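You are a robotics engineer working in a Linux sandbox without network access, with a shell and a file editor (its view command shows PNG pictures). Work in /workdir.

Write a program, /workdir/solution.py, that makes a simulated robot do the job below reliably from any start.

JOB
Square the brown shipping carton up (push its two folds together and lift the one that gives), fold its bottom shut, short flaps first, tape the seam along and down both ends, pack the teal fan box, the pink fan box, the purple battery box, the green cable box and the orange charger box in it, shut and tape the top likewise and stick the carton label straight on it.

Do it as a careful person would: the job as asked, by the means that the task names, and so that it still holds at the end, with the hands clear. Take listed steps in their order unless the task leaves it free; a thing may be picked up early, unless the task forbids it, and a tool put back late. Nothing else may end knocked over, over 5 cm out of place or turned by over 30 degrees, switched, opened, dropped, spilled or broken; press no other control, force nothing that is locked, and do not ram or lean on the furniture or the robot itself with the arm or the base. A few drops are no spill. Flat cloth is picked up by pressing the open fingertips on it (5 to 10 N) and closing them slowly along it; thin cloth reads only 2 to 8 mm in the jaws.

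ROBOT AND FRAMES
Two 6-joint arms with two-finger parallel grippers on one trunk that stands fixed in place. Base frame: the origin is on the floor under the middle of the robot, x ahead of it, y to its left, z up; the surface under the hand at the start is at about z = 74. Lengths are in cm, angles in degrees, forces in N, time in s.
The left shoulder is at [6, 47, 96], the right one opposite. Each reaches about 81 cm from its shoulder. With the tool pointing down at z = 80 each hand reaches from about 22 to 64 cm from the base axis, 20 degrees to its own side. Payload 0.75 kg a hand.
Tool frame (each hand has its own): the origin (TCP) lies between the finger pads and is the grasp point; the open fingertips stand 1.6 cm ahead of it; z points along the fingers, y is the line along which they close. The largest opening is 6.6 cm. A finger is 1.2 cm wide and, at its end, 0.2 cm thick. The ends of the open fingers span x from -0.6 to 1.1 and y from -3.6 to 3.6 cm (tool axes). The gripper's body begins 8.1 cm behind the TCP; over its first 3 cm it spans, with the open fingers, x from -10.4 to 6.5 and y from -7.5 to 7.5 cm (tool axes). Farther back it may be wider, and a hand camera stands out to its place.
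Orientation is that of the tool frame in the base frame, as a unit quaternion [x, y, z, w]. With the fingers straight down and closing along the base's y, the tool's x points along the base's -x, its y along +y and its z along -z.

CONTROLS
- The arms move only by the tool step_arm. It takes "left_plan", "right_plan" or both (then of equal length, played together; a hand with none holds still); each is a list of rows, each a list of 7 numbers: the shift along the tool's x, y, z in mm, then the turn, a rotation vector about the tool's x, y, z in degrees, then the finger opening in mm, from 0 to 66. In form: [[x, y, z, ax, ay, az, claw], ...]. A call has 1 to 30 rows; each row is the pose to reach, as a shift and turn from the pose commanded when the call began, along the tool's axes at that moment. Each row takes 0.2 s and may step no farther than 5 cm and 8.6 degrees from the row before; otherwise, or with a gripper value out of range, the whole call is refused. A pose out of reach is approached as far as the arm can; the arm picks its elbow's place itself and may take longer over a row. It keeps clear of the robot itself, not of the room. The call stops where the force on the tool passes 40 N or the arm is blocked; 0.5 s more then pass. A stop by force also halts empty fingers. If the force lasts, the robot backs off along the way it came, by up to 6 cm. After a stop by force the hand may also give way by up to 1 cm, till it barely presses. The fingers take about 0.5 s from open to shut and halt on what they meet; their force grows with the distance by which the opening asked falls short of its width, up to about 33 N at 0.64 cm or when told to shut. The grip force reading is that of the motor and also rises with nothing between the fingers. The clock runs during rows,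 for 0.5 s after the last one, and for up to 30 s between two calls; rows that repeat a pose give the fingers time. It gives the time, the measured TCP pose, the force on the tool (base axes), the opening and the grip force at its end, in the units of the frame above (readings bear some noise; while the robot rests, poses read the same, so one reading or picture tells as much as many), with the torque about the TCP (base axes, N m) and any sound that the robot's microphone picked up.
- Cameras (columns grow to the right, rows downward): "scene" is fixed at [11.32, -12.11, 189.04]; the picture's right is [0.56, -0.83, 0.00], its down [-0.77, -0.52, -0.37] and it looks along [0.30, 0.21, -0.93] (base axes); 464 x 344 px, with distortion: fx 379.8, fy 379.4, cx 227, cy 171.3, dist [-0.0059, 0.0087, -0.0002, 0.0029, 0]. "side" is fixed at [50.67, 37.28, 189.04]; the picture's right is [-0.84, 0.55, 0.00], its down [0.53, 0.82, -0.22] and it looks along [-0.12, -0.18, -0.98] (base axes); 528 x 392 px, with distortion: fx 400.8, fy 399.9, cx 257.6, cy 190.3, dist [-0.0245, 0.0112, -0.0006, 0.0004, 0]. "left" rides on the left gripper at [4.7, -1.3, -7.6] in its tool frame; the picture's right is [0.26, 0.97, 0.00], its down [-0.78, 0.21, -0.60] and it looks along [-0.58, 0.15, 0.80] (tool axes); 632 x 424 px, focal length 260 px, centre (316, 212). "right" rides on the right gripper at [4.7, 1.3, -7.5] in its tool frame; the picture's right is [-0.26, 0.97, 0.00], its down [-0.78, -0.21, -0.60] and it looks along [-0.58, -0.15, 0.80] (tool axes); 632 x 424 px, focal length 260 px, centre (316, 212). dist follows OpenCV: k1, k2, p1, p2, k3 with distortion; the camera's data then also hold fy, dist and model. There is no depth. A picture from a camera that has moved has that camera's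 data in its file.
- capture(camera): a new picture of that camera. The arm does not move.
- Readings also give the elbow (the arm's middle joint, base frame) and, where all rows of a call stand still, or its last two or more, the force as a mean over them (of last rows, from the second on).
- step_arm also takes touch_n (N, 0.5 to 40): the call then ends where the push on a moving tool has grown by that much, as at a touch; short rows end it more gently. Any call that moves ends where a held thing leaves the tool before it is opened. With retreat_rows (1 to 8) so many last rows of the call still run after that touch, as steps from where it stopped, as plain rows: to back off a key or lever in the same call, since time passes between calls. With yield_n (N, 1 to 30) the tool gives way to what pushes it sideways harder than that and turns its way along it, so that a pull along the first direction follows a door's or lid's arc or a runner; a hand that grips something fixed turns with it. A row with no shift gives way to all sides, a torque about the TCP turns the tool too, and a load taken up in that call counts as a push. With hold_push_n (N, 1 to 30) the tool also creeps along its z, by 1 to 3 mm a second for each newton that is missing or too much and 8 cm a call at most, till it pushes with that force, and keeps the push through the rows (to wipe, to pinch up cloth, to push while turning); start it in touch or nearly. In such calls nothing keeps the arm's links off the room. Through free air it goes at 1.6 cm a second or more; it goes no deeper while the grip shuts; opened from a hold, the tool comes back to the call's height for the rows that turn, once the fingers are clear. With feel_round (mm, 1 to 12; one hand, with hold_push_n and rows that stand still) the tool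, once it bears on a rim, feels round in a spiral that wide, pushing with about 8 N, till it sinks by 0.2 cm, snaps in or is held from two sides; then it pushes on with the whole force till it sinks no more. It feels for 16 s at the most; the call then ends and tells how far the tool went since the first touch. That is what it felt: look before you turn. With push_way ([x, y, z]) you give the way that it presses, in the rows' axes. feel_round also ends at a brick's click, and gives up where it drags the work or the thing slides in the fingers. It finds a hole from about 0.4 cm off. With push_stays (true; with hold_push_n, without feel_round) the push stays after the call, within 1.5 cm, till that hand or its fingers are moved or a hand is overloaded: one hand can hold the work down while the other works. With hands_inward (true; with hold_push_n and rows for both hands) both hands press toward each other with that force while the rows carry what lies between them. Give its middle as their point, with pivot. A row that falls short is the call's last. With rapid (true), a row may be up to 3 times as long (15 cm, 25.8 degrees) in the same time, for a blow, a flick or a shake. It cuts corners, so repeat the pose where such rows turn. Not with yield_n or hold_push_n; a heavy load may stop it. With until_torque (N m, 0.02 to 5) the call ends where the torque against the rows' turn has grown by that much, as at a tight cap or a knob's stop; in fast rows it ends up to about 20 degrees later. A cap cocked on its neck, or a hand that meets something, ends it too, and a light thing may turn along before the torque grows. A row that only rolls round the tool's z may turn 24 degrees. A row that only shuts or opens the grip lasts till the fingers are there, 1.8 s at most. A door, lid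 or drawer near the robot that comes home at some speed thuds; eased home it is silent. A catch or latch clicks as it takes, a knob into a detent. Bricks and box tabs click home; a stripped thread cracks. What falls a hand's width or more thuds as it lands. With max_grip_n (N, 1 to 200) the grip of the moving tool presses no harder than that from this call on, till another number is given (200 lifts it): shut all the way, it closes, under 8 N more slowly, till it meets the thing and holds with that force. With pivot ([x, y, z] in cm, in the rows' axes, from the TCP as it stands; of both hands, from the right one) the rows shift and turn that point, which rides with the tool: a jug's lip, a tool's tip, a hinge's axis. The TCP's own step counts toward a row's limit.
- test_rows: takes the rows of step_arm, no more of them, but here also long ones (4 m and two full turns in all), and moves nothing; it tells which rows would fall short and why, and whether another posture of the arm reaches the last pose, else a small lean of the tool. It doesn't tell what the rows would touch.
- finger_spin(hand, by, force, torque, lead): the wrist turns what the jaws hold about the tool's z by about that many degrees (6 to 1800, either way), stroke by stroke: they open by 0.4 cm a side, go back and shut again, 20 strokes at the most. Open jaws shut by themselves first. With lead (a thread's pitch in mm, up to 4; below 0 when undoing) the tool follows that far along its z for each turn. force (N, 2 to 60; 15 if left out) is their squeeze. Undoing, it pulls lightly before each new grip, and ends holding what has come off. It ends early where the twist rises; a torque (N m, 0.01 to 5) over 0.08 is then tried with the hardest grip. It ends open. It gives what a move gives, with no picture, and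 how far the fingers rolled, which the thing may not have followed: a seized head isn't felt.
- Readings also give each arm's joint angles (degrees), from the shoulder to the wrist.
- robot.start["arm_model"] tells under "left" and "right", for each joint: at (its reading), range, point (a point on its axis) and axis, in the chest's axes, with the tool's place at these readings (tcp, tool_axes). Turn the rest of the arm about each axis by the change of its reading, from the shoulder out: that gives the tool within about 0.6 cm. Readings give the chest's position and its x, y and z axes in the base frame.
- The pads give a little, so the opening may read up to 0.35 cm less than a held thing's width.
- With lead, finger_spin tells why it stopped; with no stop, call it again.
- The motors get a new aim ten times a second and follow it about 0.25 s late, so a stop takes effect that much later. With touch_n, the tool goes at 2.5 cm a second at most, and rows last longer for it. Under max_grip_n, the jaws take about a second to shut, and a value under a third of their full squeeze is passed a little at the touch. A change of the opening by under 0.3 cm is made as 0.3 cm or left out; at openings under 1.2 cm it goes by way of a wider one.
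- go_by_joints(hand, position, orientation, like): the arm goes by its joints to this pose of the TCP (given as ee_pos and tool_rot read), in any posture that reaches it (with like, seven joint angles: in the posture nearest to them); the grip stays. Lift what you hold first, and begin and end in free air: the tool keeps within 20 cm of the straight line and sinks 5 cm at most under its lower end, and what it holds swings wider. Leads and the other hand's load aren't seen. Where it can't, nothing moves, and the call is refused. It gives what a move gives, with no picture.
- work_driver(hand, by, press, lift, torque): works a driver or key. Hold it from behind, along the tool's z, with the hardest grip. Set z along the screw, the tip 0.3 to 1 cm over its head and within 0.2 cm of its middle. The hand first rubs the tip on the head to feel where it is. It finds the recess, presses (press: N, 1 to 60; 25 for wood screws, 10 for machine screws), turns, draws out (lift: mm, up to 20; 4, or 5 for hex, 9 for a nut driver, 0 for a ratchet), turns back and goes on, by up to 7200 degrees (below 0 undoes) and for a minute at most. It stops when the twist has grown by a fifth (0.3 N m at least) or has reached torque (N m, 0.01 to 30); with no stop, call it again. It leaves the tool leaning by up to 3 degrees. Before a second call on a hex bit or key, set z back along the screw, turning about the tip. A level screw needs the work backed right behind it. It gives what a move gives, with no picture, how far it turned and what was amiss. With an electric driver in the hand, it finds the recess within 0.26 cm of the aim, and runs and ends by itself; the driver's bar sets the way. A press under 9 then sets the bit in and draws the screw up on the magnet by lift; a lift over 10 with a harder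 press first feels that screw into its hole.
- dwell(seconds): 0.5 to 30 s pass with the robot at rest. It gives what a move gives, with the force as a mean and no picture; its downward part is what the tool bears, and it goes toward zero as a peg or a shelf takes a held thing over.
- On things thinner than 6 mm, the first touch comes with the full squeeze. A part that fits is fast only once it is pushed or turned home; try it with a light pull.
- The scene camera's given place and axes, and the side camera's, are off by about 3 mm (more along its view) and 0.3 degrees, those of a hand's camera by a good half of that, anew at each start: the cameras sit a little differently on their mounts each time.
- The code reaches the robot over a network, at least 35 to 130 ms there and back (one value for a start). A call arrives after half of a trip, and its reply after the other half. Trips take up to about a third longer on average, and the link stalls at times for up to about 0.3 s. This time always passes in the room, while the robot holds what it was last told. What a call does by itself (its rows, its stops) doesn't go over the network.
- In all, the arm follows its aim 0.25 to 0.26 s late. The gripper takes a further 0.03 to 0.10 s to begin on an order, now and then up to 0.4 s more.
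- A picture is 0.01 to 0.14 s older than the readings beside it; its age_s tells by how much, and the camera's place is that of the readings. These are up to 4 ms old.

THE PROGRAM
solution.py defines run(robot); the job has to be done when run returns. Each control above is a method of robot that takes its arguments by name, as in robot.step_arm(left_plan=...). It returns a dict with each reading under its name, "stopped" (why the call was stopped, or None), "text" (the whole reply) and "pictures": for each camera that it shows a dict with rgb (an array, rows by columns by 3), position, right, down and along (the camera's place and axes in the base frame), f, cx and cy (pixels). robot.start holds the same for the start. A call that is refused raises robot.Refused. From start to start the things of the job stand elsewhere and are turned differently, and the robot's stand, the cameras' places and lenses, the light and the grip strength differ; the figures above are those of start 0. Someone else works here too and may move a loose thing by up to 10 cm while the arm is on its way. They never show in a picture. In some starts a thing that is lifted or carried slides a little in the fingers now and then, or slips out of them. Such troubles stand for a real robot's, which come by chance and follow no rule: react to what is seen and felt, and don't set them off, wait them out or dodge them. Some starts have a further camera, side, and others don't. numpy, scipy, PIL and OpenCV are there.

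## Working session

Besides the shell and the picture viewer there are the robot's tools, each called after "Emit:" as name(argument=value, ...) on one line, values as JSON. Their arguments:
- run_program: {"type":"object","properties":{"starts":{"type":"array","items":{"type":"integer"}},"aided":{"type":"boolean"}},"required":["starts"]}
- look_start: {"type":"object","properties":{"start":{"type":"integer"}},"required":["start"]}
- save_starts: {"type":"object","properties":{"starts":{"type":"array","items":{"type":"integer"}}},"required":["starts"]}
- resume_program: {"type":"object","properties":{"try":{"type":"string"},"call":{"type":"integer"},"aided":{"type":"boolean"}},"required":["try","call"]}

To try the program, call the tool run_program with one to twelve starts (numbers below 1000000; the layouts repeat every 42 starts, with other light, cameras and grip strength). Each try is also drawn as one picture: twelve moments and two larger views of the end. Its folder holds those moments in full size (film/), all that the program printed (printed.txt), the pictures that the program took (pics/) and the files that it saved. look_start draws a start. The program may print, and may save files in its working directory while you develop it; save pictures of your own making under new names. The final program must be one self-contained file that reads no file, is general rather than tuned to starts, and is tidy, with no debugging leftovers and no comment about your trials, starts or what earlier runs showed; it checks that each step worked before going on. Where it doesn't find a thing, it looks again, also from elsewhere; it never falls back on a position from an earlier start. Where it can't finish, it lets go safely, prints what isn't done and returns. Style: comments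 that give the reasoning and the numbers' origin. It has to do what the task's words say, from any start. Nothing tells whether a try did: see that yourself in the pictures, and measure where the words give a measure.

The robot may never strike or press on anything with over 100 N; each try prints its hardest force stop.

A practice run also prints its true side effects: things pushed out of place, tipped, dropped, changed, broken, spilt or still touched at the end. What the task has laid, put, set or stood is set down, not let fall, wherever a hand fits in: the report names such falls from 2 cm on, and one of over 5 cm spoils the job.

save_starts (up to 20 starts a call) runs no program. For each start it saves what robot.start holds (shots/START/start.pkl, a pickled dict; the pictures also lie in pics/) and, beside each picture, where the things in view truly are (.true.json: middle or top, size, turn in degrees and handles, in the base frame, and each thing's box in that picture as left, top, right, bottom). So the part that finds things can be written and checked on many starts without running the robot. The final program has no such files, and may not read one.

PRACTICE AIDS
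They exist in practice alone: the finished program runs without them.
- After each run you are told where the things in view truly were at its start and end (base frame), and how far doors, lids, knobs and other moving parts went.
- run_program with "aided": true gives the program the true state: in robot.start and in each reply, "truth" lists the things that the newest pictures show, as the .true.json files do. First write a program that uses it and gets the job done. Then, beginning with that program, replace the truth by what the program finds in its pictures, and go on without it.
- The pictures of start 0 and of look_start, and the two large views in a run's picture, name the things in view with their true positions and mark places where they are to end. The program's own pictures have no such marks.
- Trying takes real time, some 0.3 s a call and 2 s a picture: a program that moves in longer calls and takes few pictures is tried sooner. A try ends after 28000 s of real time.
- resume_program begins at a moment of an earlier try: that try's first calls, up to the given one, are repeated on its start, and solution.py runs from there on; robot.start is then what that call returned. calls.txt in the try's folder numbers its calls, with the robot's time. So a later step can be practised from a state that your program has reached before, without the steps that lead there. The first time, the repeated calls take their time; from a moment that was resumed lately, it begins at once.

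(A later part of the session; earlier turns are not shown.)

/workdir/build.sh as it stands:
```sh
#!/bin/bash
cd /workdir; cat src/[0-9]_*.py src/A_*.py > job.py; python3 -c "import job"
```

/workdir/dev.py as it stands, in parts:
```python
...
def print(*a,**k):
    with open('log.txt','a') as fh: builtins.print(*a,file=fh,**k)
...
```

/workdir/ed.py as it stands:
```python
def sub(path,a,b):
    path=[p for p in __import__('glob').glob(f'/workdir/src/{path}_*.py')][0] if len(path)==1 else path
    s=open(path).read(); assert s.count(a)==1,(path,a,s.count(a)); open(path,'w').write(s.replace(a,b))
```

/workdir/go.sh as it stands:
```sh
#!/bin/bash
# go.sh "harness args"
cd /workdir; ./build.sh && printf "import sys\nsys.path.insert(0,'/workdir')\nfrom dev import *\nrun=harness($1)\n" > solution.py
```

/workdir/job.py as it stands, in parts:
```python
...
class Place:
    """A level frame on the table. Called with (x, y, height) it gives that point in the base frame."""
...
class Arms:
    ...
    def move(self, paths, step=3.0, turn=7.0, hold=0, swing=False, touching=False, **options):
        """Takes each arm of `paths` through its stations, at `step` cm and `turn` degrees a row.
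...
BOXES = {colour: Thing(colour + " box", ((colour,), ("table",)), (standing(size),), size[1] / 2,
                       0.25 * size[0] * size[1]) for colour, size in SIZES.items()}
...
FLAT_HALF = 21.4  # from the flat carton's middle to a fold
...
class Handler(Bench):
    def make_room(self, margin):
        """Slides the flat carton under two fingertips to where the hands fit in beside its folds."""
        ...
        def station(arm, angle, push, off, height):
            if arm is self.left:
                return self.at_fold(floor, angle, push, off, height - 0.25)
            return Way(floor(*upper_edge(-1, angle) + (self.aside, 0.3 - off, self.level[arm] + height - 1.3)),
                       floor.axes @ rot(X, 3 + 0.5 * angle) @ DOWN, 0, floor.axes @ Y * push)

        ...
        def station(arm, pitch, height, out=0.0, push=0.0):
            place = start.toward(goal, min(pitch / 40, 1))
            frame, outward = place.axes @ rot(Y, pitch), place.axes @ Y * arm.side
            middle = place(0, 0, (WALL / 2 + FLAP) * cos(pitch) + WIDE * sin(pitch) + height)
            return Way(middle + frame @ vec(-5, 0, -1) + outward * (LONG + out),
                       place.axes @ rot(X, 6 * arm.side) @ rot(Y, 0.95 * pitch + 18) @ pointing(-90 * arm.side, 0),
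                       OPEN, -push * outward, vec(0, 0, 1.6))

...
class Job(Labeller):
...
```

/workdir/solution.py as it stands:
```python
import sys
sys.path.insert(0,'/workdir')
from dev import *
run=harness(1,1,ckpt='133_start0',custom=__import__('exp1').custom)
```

Emit:
resume_program(try="133_start0", call=26, aided=true)

```text
start 0: the program ran to its end; ended at 81 s after 31 calls; force stops 0; side effects: none; picture: runs/136_start0/film.png
truly, at the start (base frame, cm): brown shipping carton middle [40.9, 17.8, 74.2], turned -93.0 degrees; teal fan box middle [38.7, 37.8, 77.3], turned -7.0 degrees; brown shipping carton inside top [36.4, 18.0, 83.3], turned -93.0 degrees; pink fan box middle [48.0, 48.9, 77.3], turned 175.0 degrees; purple battery box middle [23.4, 54.9, 75.2], turned -101.0 degrees; green cable box middle [45.5, 59.1, 75.2], turned 5.0 degrees; orange charger box middle [31.3, 58.6, 75.7], turned -82.0 degrees; carton label middle [45.5, -39.3, 81.5], turned -68.0 degrees; brown shipping carton back bottom flap middle [30.4, 0.3, 75.2], turned to 0.0 degrees (shut 90.0, open 0.0); brown shipping carton back wall middle [40.0, -0.2, 75.2], turned to 178.0 degrees (shut 90.0, open 0.0); brown shipping carton front bottom flap middle [31.3, 18.2, 74.2], turned to 0.0 degrees (shut 90.0, open 0.0); brown shipping carton left bottom flap middle [31.8, 21.7, 74.9], turned to 0.0 degrees (shut 90.0, open 0.0); brown shipping carton back top flap middle [49.6, -0.7, 75.2], turned to 0.0 degrees (shut 90.0, open 0.0); brown shipping carton left wall middle [41.1, 21.3, 74.9], turned to 2.0 degrees (shut 90.0, open 0.0); brown shipping carton front top flap middle [50.5, 17.3, 74.2], turned to 0.0 degrees (shut 90.0, open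 0.0); red tape gun middle [39.1, -21.9, 76.9], turned 2.0 degrees
truly, at the end (base frame, cm): teal fan box middle [38.8, 38.1, 77.3], turned -9.0 degrees; brown shipping carton inside top [25.6, 15.8, 83.3], turned -89.0 degrees; pink fan box middle [48.0, 48.9, 77.3], turned 175.0 degrees; purple battery box middle [23.4, 54.9, 75.2], turned -101.0 degrees; green cable box middle [45.5, 59.1, 75.2], turned 5.0 degrees; orange charger box middle [31.3, 58.6, 75.7], turned -82.0 degrees; carton label middle [45.5, -39.3, 81.5], turned -68.0 degrees; brown shipping carton back wall middle [30.3, -2.2, 75.2], turned to 178.0 degrees (shut 90.0, open 0.0); brown shipping carton left wall middle [30.1, 19.3, 74.9], turned to 2.0 degrees (shut 90.0, open 0.0); brown shipping carton back bottom flap middle [20.7, -2.3, 75.2], turned to 0.0 degrees (shut 90.0, open 0.0); brown shipping carton left bottom flap middle [20.8, 19.2, 74.9], turned to 0.0 degrees (shut 90.0, open 0.0); red tape gun middle [39.1, -21.9, 76.9], turned 2.0 degrees; brown shipping carton back top flap middle [40.0, -2.0, 75.2], turned to 0.0 degrees (shut 90.0, open 0.0); brown shipping carton left top flap middle [39.3, 19.5, 74.9], turned to 0.0 degrees (shut 90.0, open 0.0); brown shipping carton front bottom flap middle [20.5, 15.7, 74.2], turned to 0.1 degrees (shut 90.0, open 0.0); brown shipping carton front top flap middle [39.7, 15.9, 74.2], turned to 0.0 degrees (shut 90.0, open 0.0)
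truly, parts that move: brown shipping carton back bottom flap turns from 90 (shut) to 0 (open) degrees: 0 at the start, 0 to 0 on the way, 0 at the end; brown shipping carton back wall turns from 90 (shut) to 0 (open) degrees: 178 at the start, 178 to 178 on the way, 178 at the end; brown shipping carton front bottom flap turns from 90 (shut) to 0 (open) degrees: 0 at the start, 0 to 0.1 on the way, 0.1 at the end; brown shipping carton left bottom flap turns from 90 (shut) to 0 (open) degrees: 0 at the start, 0 to 0 on the way, 0 at the end; brown shipping carton back top flap turns from 90 (shut) to 0 (open) degrees: 0 at the start, 0 to 0 on the way, 0 at the end; brown shipping carton left wall turns from 90 (shut) to 0 (open) degrees: 2 at the start, 2 to 2 on the way, 2 at the end; brown shipping carton front top flap turns from 90 (shut) to 0 (open) degrees: 0 at the start, 0 to 0 on the way, 0 at the end; brown shipping carton right bottom flap turns from 90 (shut) to 0 (open) degrees: -0 at the start, -0 to -0 on the way, -0 at the end
```

```bash
cd /workdir; cut -c1-200 runs/136_start0/log.txt | grep -v "stopped in"
```

```text
resumed, hands off by 0.03 C[40.9 17.8 74.2]-93/0 bw178 lw2 rw2
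near 23.0
roomiest [29.4  8.5 -1.3] -3 16.6
roomiest [30.   8.7 -0.5] -3 12.9
level [-0.2 -0.2]
48 0 L p[27.46 30.78 74.23] F[-1 2 1] R p[26.83 -12.91 74.84] F[-2 -3 1] bw178 lw2
49 2 L p[27.38 30.17 74.30] F[-2 2 1] R p[26.82 -11.98 75.19] F[-1 -2 -1] bw178 lw2
50 4 L p[27.41 30.15 73.81] F[-4 4 7] R p[26.83 -11.97 74.51] F[-2 -4 5] bw178 lw2
51 6 L p[27.40 29.60 73.91] F[-0 1 -3] R p[26.51 -11.16 74.71] F[-1 -1 -1] bw178 lw2
52 8 L p[27.00 28.90 74.04] F[0 1 -2] R p[26.14 -10.11 74.91] F[0 -0 -2] bw178 lw2
53 10 L p[26.82 28.20 74.25] F[-1 0 -3] R p[25.77 -8.99 75.33] F[1 1 -3] bw178 lw2
54 12 L p[26.90 28.16 74.27] F[-0 1 -4] R p[25.90 -8.74 76.37] F[3 4 -3] bw178 lw2
55 14 L p[26.90 28.16 74.27] F[-1 1 -3] R p[25.85 -8.88 77.37] F[2 5 -2] bw178 lw2
56 16 L p[26.90 28.16 74.27] F[-0 2 -3] R p[25.85 -8.89 77.41] F[2 4 -2] bw178 lw2
apart 37.20085402290961
False
```

```bash
cd /workdir; python3 - <<'E'
from ed import sub
sub('5',"""            # A leaning fingertip digs in if it slides on the table, so it comes down only at the fold.
            go((2, 0, 1, 0.6), (2, 1, 0, 0.6), (2, 2, 0, 0.6), (2, 2, 0, 0), (2, 8, 0, 0), (2, force, 0, 0),
               (8, force, 0, 0), step=0.5, hold=2)
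""","""            # The leaning fingertip digs in if it slides on the table, so it comes down only at the fold.
            self.move({arm: [station(arm, 2, 0, 1, height), station(arm, 2, 1, 0, height)]
                       for arm, height in zip(self.both, (0.6, -0.1))}, step=0.5, hold=1)
            go((2, 2, 0, 0), (2, 8, 0, 0), (2, force, 0, 0), (8, force, 0, 0), step=0.5, hold=2)
""")
E
./go.sh "1,1,ckpt='133_start0',custom=__import__('exp1').custom"
```

```text
(no output)
```

Emit:
resume_program(try="133_start0", call=26, aided=true)

```text
start 0: the program ran to its end; ended at 92 s after 43 calls; force stops 0; side effects: none; picture: runs/137_start0/film.png
truly, at the start (base frame, cm): brown shipping carton middle [40.9, 17.8, 74.2], turned -93.0 degrees; teal fan box middle [38.7, 37.8, 77.3], turned -7.0 degrees; brown shipping carton inside top [36.4, 18.0, 83.3], turned -93.0 degrees; pink fan box middle [48.0, 48.9, 77.3], turned 175.0 degrees; purple battery box middle [23.4, 54.9, 75.2], turned -101.0 degrees; green cable box middle [45.5, 59.1, 75.2], turned 5.0 degrees; orange charger box middle [31.3, 58.6, 75.7], turned -82.0 degrees; carton label middle [45.5, -39.3, 81.5], turned -68.0 degrees; brown shipping carton back bottom flap middle [30.4, 0.3, 75.2], turned to 0.0 degrees (shut 90.0, open 0.0); brown shipping carton back wall middle [40.0, -0.2, 75.2], turned to 178.0 degrees (shut 90.0, open 0.0); brown shipping carton front bottom flap middle [31.3, 18.2, 74.2], turned to 0.0 degrees (shut 90.0, open 0.0); brown shipping carton left bottom flap middle [31.8, 21.7, 74.9], turned to 0.0 degrees (shut 90.0, open 0.0); brown shipping carton back top flap middle [49.6, -0.7, 75.2], turned to 0.0 degrees (shut 90.0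, open 0.0); brown shipping carton left wall middle [41.1, 21.3, 74.9], turned to 2.0 degrees (shut 90.0, open 0.0); brown shipping carton front top flap middle [50.5, 17.3, 74.2], turned to 0.0 degrees (shut 90.0, open 0.0); red tape gun middle [39.1, -21.9, 76.9], turned 2.0 degrees
truly, at the end (base frame, cm): teal fan box middle [38.7, 38.0, 77.3], turned -8.0 degrees; brown shipping carton inside top [25.8, 16.9, 83.3], turned -89.0 degrees; pink fan box middle [48.0, 48.9, 77.3], turned 175.0 degrees; purple battery box middle [23.4, 54.9, 75.2], turned -101.0 degrees; green cable box middle [45.5, 59.1, 75.2], turned 5.0 degrees; orange charger box middle [31.3, 58.6, 75.7], turned -82.0 degrees; carton label middle [45.5, -39.3, 81.5], turned -68.0 degrees; brown shipping carton left wall middle [30.2, 20.5, 74.9], turned to 2.0 degrees (shut 90.0, open 0.0); brown shipping carton left bottom flap middle [21.0, 20.3, 74.9], turned to -0.8 degrees (shut 90.0, open 0.0); brown shipping carton back wall middle [30.7, -1.0, 75.2], turned to 178.0 degrees (shut 90.0, open 0.0); brown shipping carton back bottom flap middle [21.1, -1.2, 75.2], turned to 0.3 degrees (shut 90.0, open 0.0); red tape gun middle [39.1, -21.9, 76.9], turned 2.0 degrees; brown shipping carton left top flap middle [39.4, 20.8, 74.9], turned to 0.0 degrees (shut 90.0, open 0.0); brown shipping carton front bottom flap middle [20.7, 16.8, 74.2], turned to 0.8 degrees (shut 90.0, open 0.0); brown shipping carton back top flap middle [40.4, -0.7, 75.2], turned to 0.2 degrees (shut 90.0, open 0.0); brown shipping carton front top flap middle [39.9, 17.3, 74.2], turned to 0.3 degrees (shut 90.0, open 0.0)
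truly, parts that move: brown shipping carton back bottom flap turns from 90 (shut) to 0 (open) degrees: 0 at the start, 0 to 8.3 on the way, 0.3 at the end; brown shipping carton back wall turns from 90 (shut) to 0 (open) degrees: 178 at the start, 172.5 to 178 on the way, 178 at the end; brown shipping carton front bottom flap turns from 90 (shut) to 0 (open) degrees: 0 at the start, 0 to 2.3 on the way, 0.8 at the end; brown shipping carton left bottom flap turns from 90 (shut) to 0 (open) degrees: 0 at the start, -1.8 to 0.3 on the way, -0.8 at the end; brown shipping carton back top flap turns from 90 (shut) to 0 (open) degrees: 0 at the start, 0 to 0.2 on the way, 0.2 at the end; brown shipping carton left wall turns from 90 (shut) to 0 (open) degrees: 2 at the start, 2 to 7.5 on the way, 2 at the end; brown shipping carton front top flap turns from 90 (shut) to 0 (open) degrees: 0 at the start, 0 to 0.3 on the way, 0.3 at the end; brown shipping carton right bottom flap turns from 90 (shut) to 0 (open) degrees: -0 at the start, -0 to -0 on the way, -0 at the end
```

```bash
cd /workdir; cut -c1-200 runs/137_start0/log.txt | grep -v "stopped in"
```

```text
resumed, hands off by 0.03 C[40.9 17.8 74.2]-93/0 bw178 lw2 rw2
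near 23.0
roomiest [29.4  8.5 -1.3] -3 16.6
roomiest [30.   8.7 -0.7] -3 14.1
level [-0.2 -0.2]
49 0 L p[27.63 30.39 74.01] F[-11 17 29] R p[26.90 -12.61 74.23] F[-1 -5 -1] bw178 lw2
50 2 L p[27.63 30.33 74.03] F[-6 15 8] R p[27.13 -12.66 74.23] F[0 -14 -1] bw178 lw2
51 4 L p[27.83 30.28 74.07] F[-4 22 5] R p[27.38 -12.68 74.24] F[1 -21 -2] bw178 lw2
52 6 L p[27.79 30.27 74.07] F[-3 29 4] R p[27.52 -12.68 74.25] F[0 -28 -1] bw178 lw2
53 8 L p[27.78 30.28 74.07] F[-4 30 4] R p[27.47 -12.60 74.73] F[4 -21 -3] bw176 lw4
54 10 L p[27.81 30.32 74.07] F[-3 30 1] R p[27.53 -12.47 75.80] F[4 -22 -3] bw173 lw7
55 12 L p[27.89 30.29 74.09] F[-4 29 2] R p[27.53 -12.43 75.88] F[4 -22 -2] bw173 lw7
apart 42.7523967833613
56 0 L p[27.93 30.30 74.08] F[-1 22 6] R p[27.40 -12.41 76.81] F[5 -16 -8] bbf4 bw172 lw8
57 2 L p[27.84 30.36 74.09] F[-1 16 6] R p[27.27 -12.22 78.01] F[8 -8 -14] bbf8 bw175 fbf2 lbf-2 lw5
58 4 L p[27.12 29.42 74.19] F[-0 1 -2] R p[25.97 -10.15 80.52] F[-1 1 -2] bw178 fbf1 lbf-1 lw2
59 6 L p[27.12 29.41 74.19] F[0 0 -1] R p[26.06 -9.77 81.66] F[0 2 -3] bw178 fbf1 lbf-1 lw2
60 8 L p[27.19 29.49 74.19] F[1 -0 -2] R p[26.17 -8.96 82.90] F[0 -0 -3] bw178 fbf1 lbf-1 lw2
61 10 L p[27.18 29.57 74.17] F[-0 -0 -3] R p[26.22 -8.36 84.14] F[-1 -0 -2] bw178 fbf1 lbf-1 lw2
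62 12 L p[27.30 29.68 74.31] F[1 -1 -3] R p[26.21 -7.69 85.37] F[0 0 -3] bw178 fbf1 lbf-1 lw2
63 14 L p[27.36 29.71 74.35] F[1 -2 -3] R p[26.20 -6.95 86.50] F[0 1 -3] bw178 fbf1 lbf-1 lw2
apart 38.64541344264229
64 0 L p[27.34 29.81 74.15] F[-0 -0 2] R p[26.48 -8.08 84.94] F[-0 0 2] bw178 fbf1 lbf-1 lw2
65 2 L p[27.31 29.79 74.08] F[-0 -0 2] R p[26.49 -9.26 82.90] F[1 1 2] bw178 fbf1 lbf-1 lw2
66 4 L p[27.23 29.80 73.95] F[-1 0 2] R p[26.34 -10.40 80.33] F[-2 -4 1] bw178 fbf1 lbf-1 lw2
67 6 L p[27.29 29.80 73.87] F[-1 1 2] R p[26.41 -10.93 77.54] F[-2 -5 1] bw178 fbf1 lbf-1 lw2
68 8 L p[27.29 29.79 73.88] F[-1 0 2] R p[26.44 -11.45 74.80] F[-2 -3 1] bw178 fbf1 lbf-1 lw2
False
```

```bash
cd /workdir; cat dry.py | head -120
```

```text
"""kinematic dry run over the layouts: python dry.py [starts]  - perfect arms and eyes; tells reach trouble and near misses"""
import sys,pickle,inspect,traceback
sys.path.insert(0,'/workdir')
import job
from job import *
np.set_printoptions(precision=1,suppress=True,linewidth=200)
L=pickle.load(open('/workdir/tmp/layouts.pkl','rb'))
job.print=lambda *a,**k:None
FING=lambda c:np.array([(x,s*(c/2+y),z) for s in(-1,1) for x,y,z in((-.6,0,1.6),(1.1,.3,1.6),(-.8,.8,-2),(1.2,.8,-2),(-1,1.6,-6),(1.4,1.6,-6))])
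AIM={}
_cf=Arm.command_for
def cf(self,q,way):
    c=_cf(self,q,way); AIM[c.tobytes()]=q; return c
Arm.command_for=cf
def site():
    fr=[f for f in inspect.stack(0)[2:9] if f.function not in('check','dry','mapstar','worker','move','play','go','roll','touch','settle','<dictcomp>','<listcomp>')]
    return '<'.join(f'{f.function}:{f.lineno}' for f in fr[:2 if fr[0].function in('withdraw','approach','lift') else 1])
def dry(s,noise=0):
    d=L[s]; rng=np.random.default_rng(s+noise); warn={}
    P=lambda p:Place(float(p.x),float(p.y),float(p.yaw))
    def jit(p,a=1,b=4): return Place(p.x+rng.uniform(-a,a),p.y+rng.uniform(-a,a),p.yaw+rng.uniform(-b,b)) if noise else p
    class A(Arms):
        def __init__(self):
            self.left,self.right=self.both=Arm('left'),Arm('right'); self.heard=type('H',(list,),{'clear':lambda s:None})(['rip']); self.stopped=None
            for a in self.both:
                a.angles=Eyes.CALIBRATION_POSTURES[-1].copy(); a.reading=a.forward(a.angles); a.opening=6.6; a.force=0; a.restart(6.6)
        def go_by_joints(self,arm,pose,angles): arm.angles=angles; arm.restart(arm.way.claw)
        def play(self,commands,**o):
            w=site()
            for row in zip(*commands.values()):
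                for arm,(q,c) in zip(commands,row):
                    jump=np.abs(q-arm.command).max(); arm.command=q
                    if jump>25: note(w,arm,'jump',-jump)
                    arm.angles=AIM.get(q.tobytes(),q); arm.opening=c
                    if abs(q[4])<12: note(w,arm,'straightwrist',abs(q[4]))
                check(w,commands)
            for arm in commands: arm.angles=arm.aim.copy()
        def wait(self,s): pass
        def grip(self,claw,*arms,**o):
            w=site()
            for a in arms:
                a.way=replace(a.way,claw=claw); a.opening=claw or (0.23 if 'stand_up' in w else 2.2 if 'gun' in w else SIZES[J.col][1]-.1 if 'pick' in w else 0)
        def touch(self,arm,way,force,step):
            up=1 if 'prise' in site() else 0.6 if 'gun' in site() else 0
            self.move({arm:way.shifted(up*Z)},step=step); return up
    def note(w,arm,what,g):
        k=(w,arm.name[0],what); warn[k]=min(warn.get(k,99),g)
    def check(w,moving):
        body={}
        for a in J.both:
            tcp,R=a.forward(a.angles); pts=a.chain(a.angles)[1]
            body[a]=np.vstack([tcp+HAND_BODY@R.T,tcp+FING(a.opening)@R.T]),np.linspace(pts[1],pts[3],8)
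        for a in moving:
            b,fore=body[a]; hand=b[:len(HAND_BODY)]
            G={'base':min(k.gap(b).min() for k in BASE)+.3,'wall':J.wall-b[:,1].max()-.5,'table':hand[:,2].min()-TABLE,
               'leaf':np.max([.87*(d['leaf']+.55*(b[:,2]-TABLE)-b[:,0]),np.abs(b[:,1]-3)-19,b[:,2]-TABLE-28],axis=0).min()}
            if not('gun' in w or a.load): G['gun']=min(k.gap(b).min() for k in gun_blocks(J.gun))
            elif 'gun' in w: G['gun']=min(k.gap(hand).min() for k in gun_blocks(J.gun)) if not a.load and a.way.claw>0 else 9
            G['feeder']=feeder_block(J.label).gap(hand if 'label' in w else b).min()
            for c,p in J.boxes.items():
                if c not in J.packed and c!=J.col: G[c]=Block(p,SIZES[c]).gap(b).min()
            if J.high and w.startswith(('withdraw','approach','take_gun','put_gun','pick','take_label','lift','sweep')): G['carton']=Block(J.carton,(2*WIDE,2*LONG,J.high)).gap(b).min()
            o=body[J.left if a is J.right else J.right]
            cm=[a_.forward(a_.command) for a_ in J.both]; cb=[t+np.vstack([HAND_BODY,FING(a_.opening)])@R.T for (t,R),a_ in zip(cm,J.both)]
            G['hands-asked']=np.linalg.norm(cb[0][:,None]-cb[1],axis=2).min()-1.5; G['base-asked']=min(k.gap(cb[a is J.right]).min() for k in BASE)
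            G['hands']=min(np.linalg.norm(b[:,None]-o[0],axis=2).min()-1,np.linalg.norm(b[:,None]-o[1],axis=2).min()-5)
            if a.load:
                tcp,R=a.forward(a.angles); g=tcp+(np.r_[disc(5.6,(3.63,.85,0)),disc(5.6,(3.63,.85,5.8)),block(vec(5.7,5.2,5.6),(12.5,-3.6,2.8))]-HANDLE)@IN_LINE.T@R.T
                if not w.startswith(('take_gun','put_gun')) or tcp[2]>TABLE+23:
                    G['gun-feeder']=feeder_block(J.label).gap(g).min(); G['gun-table']=g[:,2].min()-TABLE
                    G['gun-lefthand']=np.linalg.norm(g[:,None]-o[0],axis=2).min()-1
                    if not w.startswith('lay_strip'): G['gun-carton']=Block(J.carton,(2*WIDE,2*LONG,J.high)).gap(g).min()
            for k,g in G.items():
                if g<.5: note(w,a,k,g)
    class D(Job):
        def __init__(self):
            self.arms=A(); self.left,self.right=self.both=self.arms.both; self.move=self.arms.move; self.packed=[]; self.col=None; self.high=0
            self.carton,self.gun,self.label=P(d['flat']),P(d['gun']),P(d['label']); self.boxes={c:P(d[c]) for c in BOXES}
            self.near,self.far,self.wall=max(d['edge'],22),d['leaf'],66; self.angle=None; self.twist=0; self.spot=None; self.folded=False; self.n=0; self.sides=['up','far','down']; self.skews=[None,0]
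        def survey(self):
            self.withdraw(*self.both); self.move({arm: looking(vec(41, 38 * arm.side, TABLE), DOWN, 45) for arm in self.both},step=4, turn=8, swing=True); self.withdraw(*self.both)
        def stands_on_head(self): self.withdraw(*self.both); return True
        def taped_side(self): self.withdraw(*self.both); self.high=19.4; return self.sides.pop(0)
        def label_skew(self): self.withdraw(*self.both); return self.skews.pop(0)
        def see_tape(self,top): self.find_carton(carton(top),self.right); self.n+=1; return 0 if self.n%2 else 19
        def find_carton(self,thing,*a,**k):
            self.withdraw(*a)
            if thing is not FLAT_CARTON: self.high=thing.parts[0][:,2].max(); self.carton=jit(self.carton,*((.7,3) if 'stow' not in site() else (0,0)))
        def find_tube(self): self.withdraw(*self.both); self.angle=90; self.high=0
        def approach(self,arm,thing,place,hover,seek): self.move({arm:hover(place)},step=4,swing=True); return place
        def make_room(self,m):
            job.print=lambda *a,**k: spots.append(str(a[1:]))
            super().make_room(m); job.print=lambda *a,**k:None
        def aim_gun(self,top,start,taped):
            self.twist=0.; self.move({self.right: self.rolling(-20, max(top + 5, 18), 50)}, swing=True); self.move({self.right: self.rolling(start-1, top + ROLLER_RADIUS + 3, 45)})
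        def aim_label(self):
            self.twist=0.; self.move({self.right: self.over_flap(9),self.left: looking(self.carton(LABEL_ASIDE, 0, TOP + 5), pointing(-90, 70), 22)}, swing=True); return True
        def check_label(self): pass
        def pack(self,c):
            self.col=c; b=self.pick(c); self.lift(self.left); self.packed.append(c); self.stow(b); self.col=None
        def shut(self,top):
            if top==TOP: self.boxes.clear()
            super().shut(top); self.high=top
        def lay_over(self): self.high=0; super().lay_over()
        def stand_up(self,*a): self.high=0; super().stand_up(*a); spots.append(f'{self.spot.x:.0f},{self.spot.y:.0f}/{self.dip}')
        def twist_to(self,goal,top,wall):
            self.high=0; super().twist_to(goal,top,wall)
    spots=[]; J=D(); fails=[]
    for i,(name,step) in enumerate(J.steps()):
        try: step()
        except Trouble as e:
            fails.append(f"FAIL {i} {e} "+'<'.join(f'{t.name}:{t.lineno}' for t in traceback.extract_tb(e.__traceback__)[::-1] if t.name not in('joints','move','go','dry','<lambda>','<dictcomp>'))[:60])
            J.right.load=None
            for a in J.both: w=J.lookout(a); a.angles=a.joints(w); a.restart(6.6)
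            if i<3: break
    return s,spots,fails,warn
if __name__=='__main__':
    from multiprocessing import Pool
    from functools import partial
    import os
```

```bash
cd /workdir; python3 - <<'E'
from ed import sub
sub('5',"""            reach = max(place.x - 45, 0) + max(place.y - 13, 0) + 2 * max(max(self.near + 11, 33) - place.x, 0)
            return effort + reach + 0.5 * max(abs(place.yaw) - 7, 0)
""","""            reach = max(place.x - 45, 0) + max(place.y - 13, 0) + 2 * max(self.near + 11 - place.x, 0)
            # The flaps that rise must pass the edge of the robot's base plate.
            under = 18.3 - min(place(-14.2, y)[0] for y in (-FLAT_HALF, 14))
            return effort + reach + 0.5 * max(abs(place.yaw) - 7, 0) + 50 * max(under, 0)
""")
sub('5',"height - 0.25)","height - 0.1)")
E
./build.sh; cat > /tmp/room.py <<'E'
import sys,pickle
sys.path.insert(0,'/workdir')
import job
from job import *
np.set_printoptions(precision=1,suppress=True,linewidth=200)
L=pickle.load(open('/workdir/tmp/layouts.pkl','rb'))
class Stop(Exception): pass
def one(s):
    d=L[s]; out=[]
    P=lambda p:Place(float(p.x),float(p.y),float(p.yaw))
    J=Job.__new__(Job)
    J.carton,J.gun,J.label=P(d['flat']),P(d['gun']),P(d['label']); J.boxes={c:P(d[c]) for c in BOXES}
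    J.near,J.far,J.wall=max(d['edge'],22),d['leaf'],66
    def pr(*a): out.append(a[1:]); raise Stop
    job.print=pr
    try: J.make_room(0.8)
    except Stop: pass
    return s,np.round(list(vars(J.carton).values()),1),out[0]
from multiprocessing import Pool
for r in Pool(4).map(one,range(42)):
    if r[2][2]>0.5: print(*r)
E
time python3 /tmp/room.py; nproc
```

```text
0 [40.3  8.7 -2.8] (array([40.3,  8.7, -2.8]), 0, np.float64(20.0))
3 [38.7  4.8 -0.3] (array([35.7,  4.3, -0.3]), 0, np.float64(4.9))
6 [28.5  9.1  8.3] (array([33.5,  9.1,  2.1]), 0, np.float64(5.6))
7 [42.2  3.4  4.9] (array([41.2,  4.9,  2.5]), 0, np.float64(4.6))
9 [ 37.7   1.8 -23. ] (array([37.7,  1.8, -0. ]), 0, np.float64(4.6))
10 [ 40.3   6.7 -12. ] (array([40.3,  6.7, -3. ]), 0, np.float64(4.2))
11 [ 40.2   6.7 -10.4] (array([43.2,  6.7, -5.2]), 0, np.float64(5.0))
13 [32.4 13.   4.6] (array([33.4, 11. ,  3.4]), 0, np.float64(4.7))
14 [36.6  6.9  7.2] (array([36.6,  9.4,  5.4]), 0, np.float64(4.8))
15 [36.5  2.9  0. ] (array([36.5,  2.9,  0. ]), -3, np.float64(1.4))
16 [36.   7.2 -4.8] (array([36. ,  5.2, -4.8]), 0, np.float64(4.6))
18 [32.   2.9  3.5] (array([33. ,  3.4,  1.7]), 0, np.float64(4.4))
19 [34.6  3.5 19.4] (array([34.6,  4.5,  4.8]), 0, np.float64(4.6))
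20 [44.4  5.7  0.4] (array([34.4,  6.2,  0.4]), 0, np.float64(7.0))
21 [38.9 10.3  0.2] (array([35.9,  8.8,  0.2]), 0, np.float64(5.0))
23 [42.3  3.4 -0.2] (array([35.3,  4.9, -0. ]), 0, np.float64(6.2))
26 [42.3  3.2 -5.8] (array([35.3,  3.7, -0. ]), 0, np.float64(6.2))
27 [31.1  8.2  5.8] (array([34.1, 10.2,  2.9]), 0, np.float64(6.2))
28 [41.   7.  22.6] (array([39. ,  8.5,  0. ]), 0, np.float64(5.2))
29 [41.6 11.6  4.7] (array([36.6, 13.1,  4.7]), 0, np.float64(6.4))
30 [52.3 14.6 -6. ] (array([44.3, 12.6, -3. ]), 0, np.float64(6.5))
32 [42.   3.8  2.3] (array([41. ,  1.8,  2.3]), 0, np.float64(4.7))
33 [40.2  0.5 -2.1] (array([36.2,  3. , -1. ]), 0, np.float64(5.4))
36 [41.6  6.2  4.2] (array([34.6,  6.7,  4.2]), -1.5, np.float64(6.1))
37 [39.7  2.8  4.5] (array([39.7,  2.8,  4.5]), 0, np.float64(0.6))
39 [31.8  3.3 10.3] (array([33.8,  3.3,  0. ]), 0, np.float64(4.8))
41 [49.   5.2 -0. ] (array([45. ,  5.2, -0. ]), 0, np.float64(5.2))
2
real	0m32.823s
user	1m1.714s
sys	0m2.499s
```

```bash
cd /workdir; ./go.sh "0,17,names=('label',)"
```

```text
(no output)
```

Emit:
run_program(starts=[13,0,17], aided=true)

```text
start 13: the program ran to its end; ended at 860 s after 572 calls; force stops 0; side effects: none; picture: runs/138_start13/film.png
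truly, at the start (base frame, cm): brown shipping carton middle [31.7, 21.4, 74.2], turned -85.0 degrees; teal fan box middle [54.3, 35.9, 77.3], turned 176.0 degrees; brown shipping carton inside top [27.3, 21.0, 83.3], turned -85.0 degrees; pink fan box middle [52.5, 50.7, 77.3], turned -108.0 degrees; purple battery box middle [24.6, 47.3, 75.2], turned 79.0 degrees; green cable box middle [35.6, 38.8, 75.2], turned -166.0 degrees; orange charger box middle [32.9, 48.0, 75.7], turned -128.0 degrees; carton label middle [59.6, -34.6, 81.5], turned -96.0 degrees; brown shipping carton back wall middle [33.1, 3.4, 75.2], turned to 178.0 degrees (shut 90.0, open 0.0); brown shipping carton back bottom flap middle [23.5, 2.7, 75.2], turned to 0.0 degrees (shut 90.0, open 0.0); brown shipping carton right wall middle [33.4, -0.1, 74.5], turned to 2.0 degrees (shut 90.0, open 0.0); brown shipping carton right bottom flap middle [24.2, -0.8, 74.5], turned to -0.0 degrees (shut 90.0, open 0.0); brown shipping carton back top flap middle [42.7, 4.2, 75.2], turned to 0.0 degrees (shut 90.0, open 0.0); brown shipping carton right top flap middle [42.6, 0.7, 74.5], turned to -0.0 degrees (shut 90.0, open 0.0); brown shipping carton front bottom flap middle [22.1, 20.6, 74.2], turned to 0.0 degrees (shut 90.0, open 0.0); brown shipping carton left wall middle [31.4, 24.9, 74.9], turned to 2.0 degrees (shut 90.0, open 0.0)
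truly, at the end (base frame, cm): brown shipping carton middle [40.9, 4.5, 79.2], turned -84.0 degrees; carton label middle [59.6, -34.6, 81.5], turned -96.0 degrees; brown shipping carton right top flap middle [32.8, -4.2, 83.9], turned to 89.7 degrees (shut 90.0, open 0.0); brown shipping carton left top flap middle [30.7, 11.9, 83.9], turned to 89.7 degrees (shut 90.0, open 0.0); brown shipping carton left wall middle [30.4, 16.4, 79.2], turned to 92.0 degrees (shut 90.0, open 0.0); brown shipping carton right wall middle [33.1, -8.8, 79.2], turned to 92.0 degrees (shut 90.0, open 0.0); brown shipping carton back top flap middle [27.1, 3.6, 84.3], turned to 89.8 degrees (shut 90.0, open 0.0); brown shipping carton front top flap middle [36.4, 4.0, 84.3], turned to 90.0 degrees (shut 90.0, open 0.0); red tape gun middle [39.3, -28.2, 76.9], turned 12.0 degrees; brown shipping carton back wall middle [22.6, 3.2, 79.2], turned to 88.0 degrees (shut 90.0, open 0.0)
truly, parts that move: brown shipping carton back wall turns from 90 (shut) to 0 (open) degrees: 178 at the start, 45.2 to 178 on the way, 88 at the end; brown shipping carton back bottom flap turns from 90 (shut) to 0 (open) degrees: 0 at the start, 0 to 90.3 on the way, 90 at the end; brown shipping carton right wall turns from 90 (shut) to 0 (open) degrees: 2 at the start, 2 to 134.8 on the way, 92 at the end; brown shipping carton right bottom flap turns from 90 (shut) to 0 (open) degrees: -0 at the start, -0.7 to 111 on the way, 89.8 at the end; brown shipping carton back top flap turns from 90 (shut) to 0 (open) degrees: 0 at the start, -16.6 to 90.3 on the way, 89.8 at the end; brown shipping carton right top flap turns from 90 (shut) to 0 (open) degrees: -0 at the start, -0.3 to 105.8 on the way, 89.7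 at the end; brown shipping carton front bottom flap turns from 90 (shut) to 0 (open) degrees: 0 at the start, -1.1 to 90.3 on the way, 90 at the end; brown shipping carton left wall turns from 90 (shut) to 0 (open) degrees: 2 at the start, 2 to 134.8 on the way, 92 at the end

start 0: the program ran to its end; ended at 194 s after 138 calls; force stops 3, the hardest at 48 N; side effects: none; picture: runs/138_start0/film.png
truly, at the start (base frame, cm): brown shipping carton middle [40.9, 17.8, 74.2], turned -93.0 degrees; teal fan box middle [38.7, 37.8, 77.3], turned -7.0 degrees; brown shipping carton inside top [36.4, 18.0, 83.3], turned -93.0 degrees; pink fan box middle [48.0, 48.9, 77.3], turned 175.0 degrees; purple battery box middle [23.4, 54.9, 75.2], turned -101.0 degrees; green cable box middle [45.5, 59.1, 75.2], turned 5.0 degrees; orange charger box middle [31.3, 58.6, 75.7], turned -82.0 degrees; carton label middle [45.5, -39.3, 81.5], turned -68.0 degrees; brown shipping carton back bottom flap middle [30.4, 0.3, 75.2], turned to 0.0 degrees (shut 90.0, open 0.0); brown shipping carton back wall middle [40.0, -0.2, 75.2], turned to 178.0 degrees (shut 90.0, open 0.0); brown shipping carton front bottom flap middle [31.3, 18.2, 74.2], turned to 0.0 degrees (shut 90.0, open 0.0); brown shipping carton left bottom flap middle [31.8, 21.7, 74.9], turned to 0.0 degrees (shut 90.0, open 0.0); brown shipping carton back top flap middle [49.6, -0.7, 75.2], turned to 0.0 degrees (shut 90.0, open 0.0); brown shipping carton left wall middle [41.1, 21.3, 74.9], turned to 2.0 degrees (shut 90.0, open 0.0); brown shipping carton front top flap middle [50.5, 17.3, 74.2], turned to 0.0 degrees (shut 90.0, open 0.0); red tape gun middle [39.1, -21.9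, 76.9], turned 2.0 degrees
truly, at the end (base frame, cm): teal fan box middle [37.1, 46.9, 77.3], turned -6.0 degrees; brown shipping carton inside top [32.3, 31.5, 83.3], turned -96.0 degrees; pink fan box middle [48.2, 51.5, 77.3], turned 166.0 degrees; purple battery box middle [23.4, 54.9, 75.2], turned -101.0 degrees; green cable box middle [45.5, 59.1, 75.2], turned 5.0 degrees; orange charger box middle [31.3, 58.6, 75.7], turned -82.0 degrees; carton label middle [45.5, -39.3, 81.5], turned -68.0 degrees; brown shipping carton left bottom flap middle [27.9, 35.5, 74.9], turned to 0.0 degrees (shut 90.0, open 0.0); brown shipping carton front bottom flap middle [27.1, 32.0, 74.2], turned to 0.2 degrees (shut 90.0, open 0.0); red tape gun middle [38.9, -23.0, 76.9], turned 5.0 degrees; brown shipping carton left wall middle [37.1, 34.6, 74.9], turned to 2.0 degrees (shut 90.0, open 0.0); brown shipping carton back bottom flap middle [25.4, 14.1, 75.2], turned to 0.2 degrees (shut 90.0, open 0.0); brown shipping carton back wall middle [35.0, 13.2, 75.2], turned to 178.0 degrees (shut 90.0, open 0.0); brown shipping carton right bottom flap middle [25.5, 10.6, 74.5], turned to 0.1 degrees (shut 90.0, open 0.0); brown shipping carton left top flap middle [46.3, 33.7, 74.9], turned to 0.1 degrees (shut 90.0, open 0.0); brown shipping carton front top flap middle [46.3, 30.2, 74.2], turned to 0.0 degrees (shut 90.0, open 0.0)
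truly, parts that move: brown shipping carton back bottom flap turns from 90 (shut) to 0 (open) degrees: 0 at the start, 0 to 0.2 on the way, 0.2 at the end; brown shipping carton back wall turns from 90 (shut) to 0 (open) degrees: 178 at the start, 178 to 178 on the way, 178 at the end; brown shipping carton front bottom flap turns from 90 (shut) to 0 (open) degrees: 0 at the start, 0 to 0.2 on the way, 0.2 at the end; brown shipping carton left bottom flap turns from 90 (shut) to 0 (open) degrees: 0 at the start, 0 to 0.1 on the way, 0 at the end; brown shipping carton back top flap turns from 90 (shut) to 0 (open) degrees: 0 at the start, 0 to 0.2 on the way, 0.2 at the end; brown shipping carton left wall turns from 90 (shut) to 0 (open) degrees: 2 at the start, 2 to 2 on the way, 2 at the end; brown shipping carton front top flap turns from 90 (shut) to 0 (open) degrees: 0 at the start, 0 to 0.1 on the way, 0 at the end; brown shipping carton left top flap turns from 90 (shut) to 0 (open) degrees: 0 at the start, 0 to 0.1 on the way, 0.1 at the end

start 17: the program ran to its end; ended at 924 s after 602 calls; force stops 0; side effects: none; picture: runs/138_start17/film.png
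truly, at the start (base frame, cm): brown shipping carton middle [36.2, 12.0, 74.2], turned -94.0 degrees; teal fan box middle [48.9, 31.9, 77.3], turned -179.0 degrees; brown shipping carton inside top [31.7, 12.4, 83.3], turned -94.0 degrees; pink fan box middle [51.9, 47.7, 77.3], turned -61.0 degrees; purple battery box middle [27.9, 32.0, 75.2], turned 135.0 degrees; green cable box middle [25.9, 43.4, 75.2], turned -89.0 degrees; orange charger box middle [37.4, 48.0, 75.7], turned -45.0 degrees; carton label middle [58.7, -40.3, 81.5], turned -97.0 degrees; brown shipping carton back bottom flap middle [25.3, -5.2, 75.2], turned to 0.0 degrees (shut 90.0, open 0.0); brown shipping carton back wall middle [34.9, -5.9, 75.2], turned to 178.0 degrees (shut 90.0, open 0.0); brown shipping carton right bottom flap middle [25.4, -8.8, 74.5], turned to -0.0 degrees (shut 90.0, open 0.0); brown shipping carton front bottom flap middle [26.5, 12.7, 74.2], turned to 0.0 degrees (shut 90.0, open 0.0); brown shipping carton left bottom flap middle [27.2, 16.2, 74.9], turned to 0.0 degrees (shut 90.0, open 0.0); brown shipping carton left wall middle [36.4, 15.5, 74.9], turned to 2.0 degrees (shut 90.0, open 0.0); brown shipping carton back top flap middle [44.5, -6.6, 75.2], turned to 0.0 degrees (shut 90.0, open 0.0); brown shipping carton front top flap middle [45.8, 11.3, 74.2], turned to 0.0 degrees (shut 90.0, open 0.0)
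truly, at the end (base frame, cm): brown shipping carton middle [32.0, -1.5, 79.2], turned 130.0 degrees; carton label middle [58.7, -40.3, 81.5], turned -97.0 degrees; brown shipping carton right top flap middle [33.9, 10.8, 83.9], turned to 89.8 degrees (shut 90.0, open 0.0); brown shipping carton right wall middle [31.0, 14.2, 79.2], turned to 89.0 degrees (shut 90.0, open 0.0); brown shipping carton front top flap middle [35.6, 1.4, 84.3], turned to 90.1 degrees (shut 90.0, open 0.0); brown shipping carton back top flap middle [42.5, 7.5, 84.3], turned to 90.0 degrees (shut 90.0, open 0.0); brown shipping carton left top flap middle [44.2, -1.8, 83.9], turned to 89.8 degrees (shut 90.0, open 0.0); brown shipping carton left wall middle [47.1, -5.3, 79.2], turned to 89.0 degrees (shut 90.0, open 0.0); brown shipping carton back wall middle [46.0, 10.4, 79.2], turned to 91.0 degrees (shut 90.0, open 0.0); red tape gun middle [48.7, -28.4, 76.9], turned 1.0 degrees; brown shipping carton front bottom flap middle [35.6, 1.4, 74.2], turned to 90.0 degrees (shut 90.0, open 0.0)
truly, parts that move: brown shipping carton back bottom flap turns from 90 (shut) to 0 (open) degrees: 0 at the start, -1.4 to 90.3 on the way, 90 at the end; brown shipping carton back wall turns from 90 (shut) to 0 (open) degrees: 178 at the start, 45 to 178 on the way, 91 at the end; brown shipping carton right bottom flap turns from 90 (shut) to 0 (open) degrees: -0 at the start, -0.7 to 110.3 on the way, 89.8 at the end; brown shipping carton front bottom flap turns from 90 (shut) to 0 (open) degrees: 0 at the start, 0 to 90.3 on the way, 90 at the end; brown shipping carton left bottom flap turns from 90 (shut) to 0 (open) degrees: 0 at the start, -0.7 to 109.6 on the way, 89.8 at the end;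 brown shipping carton left wall turns from 90 (shut) to 0 (open) degrees: 2 at the start, 2 to 135 on the way, 89 at the end; brown shipping carton back top flap turns from 90 (shut) to 0 (open) degrees: 0 at the start, -19 to 90.3 on the way, 90 at the end; brown shipping carton front top flap turns from 90 (shut) to 0 (open) degrees: 0 at the start, -19.7 to 90.3 on the way, 90.1 at the end
```

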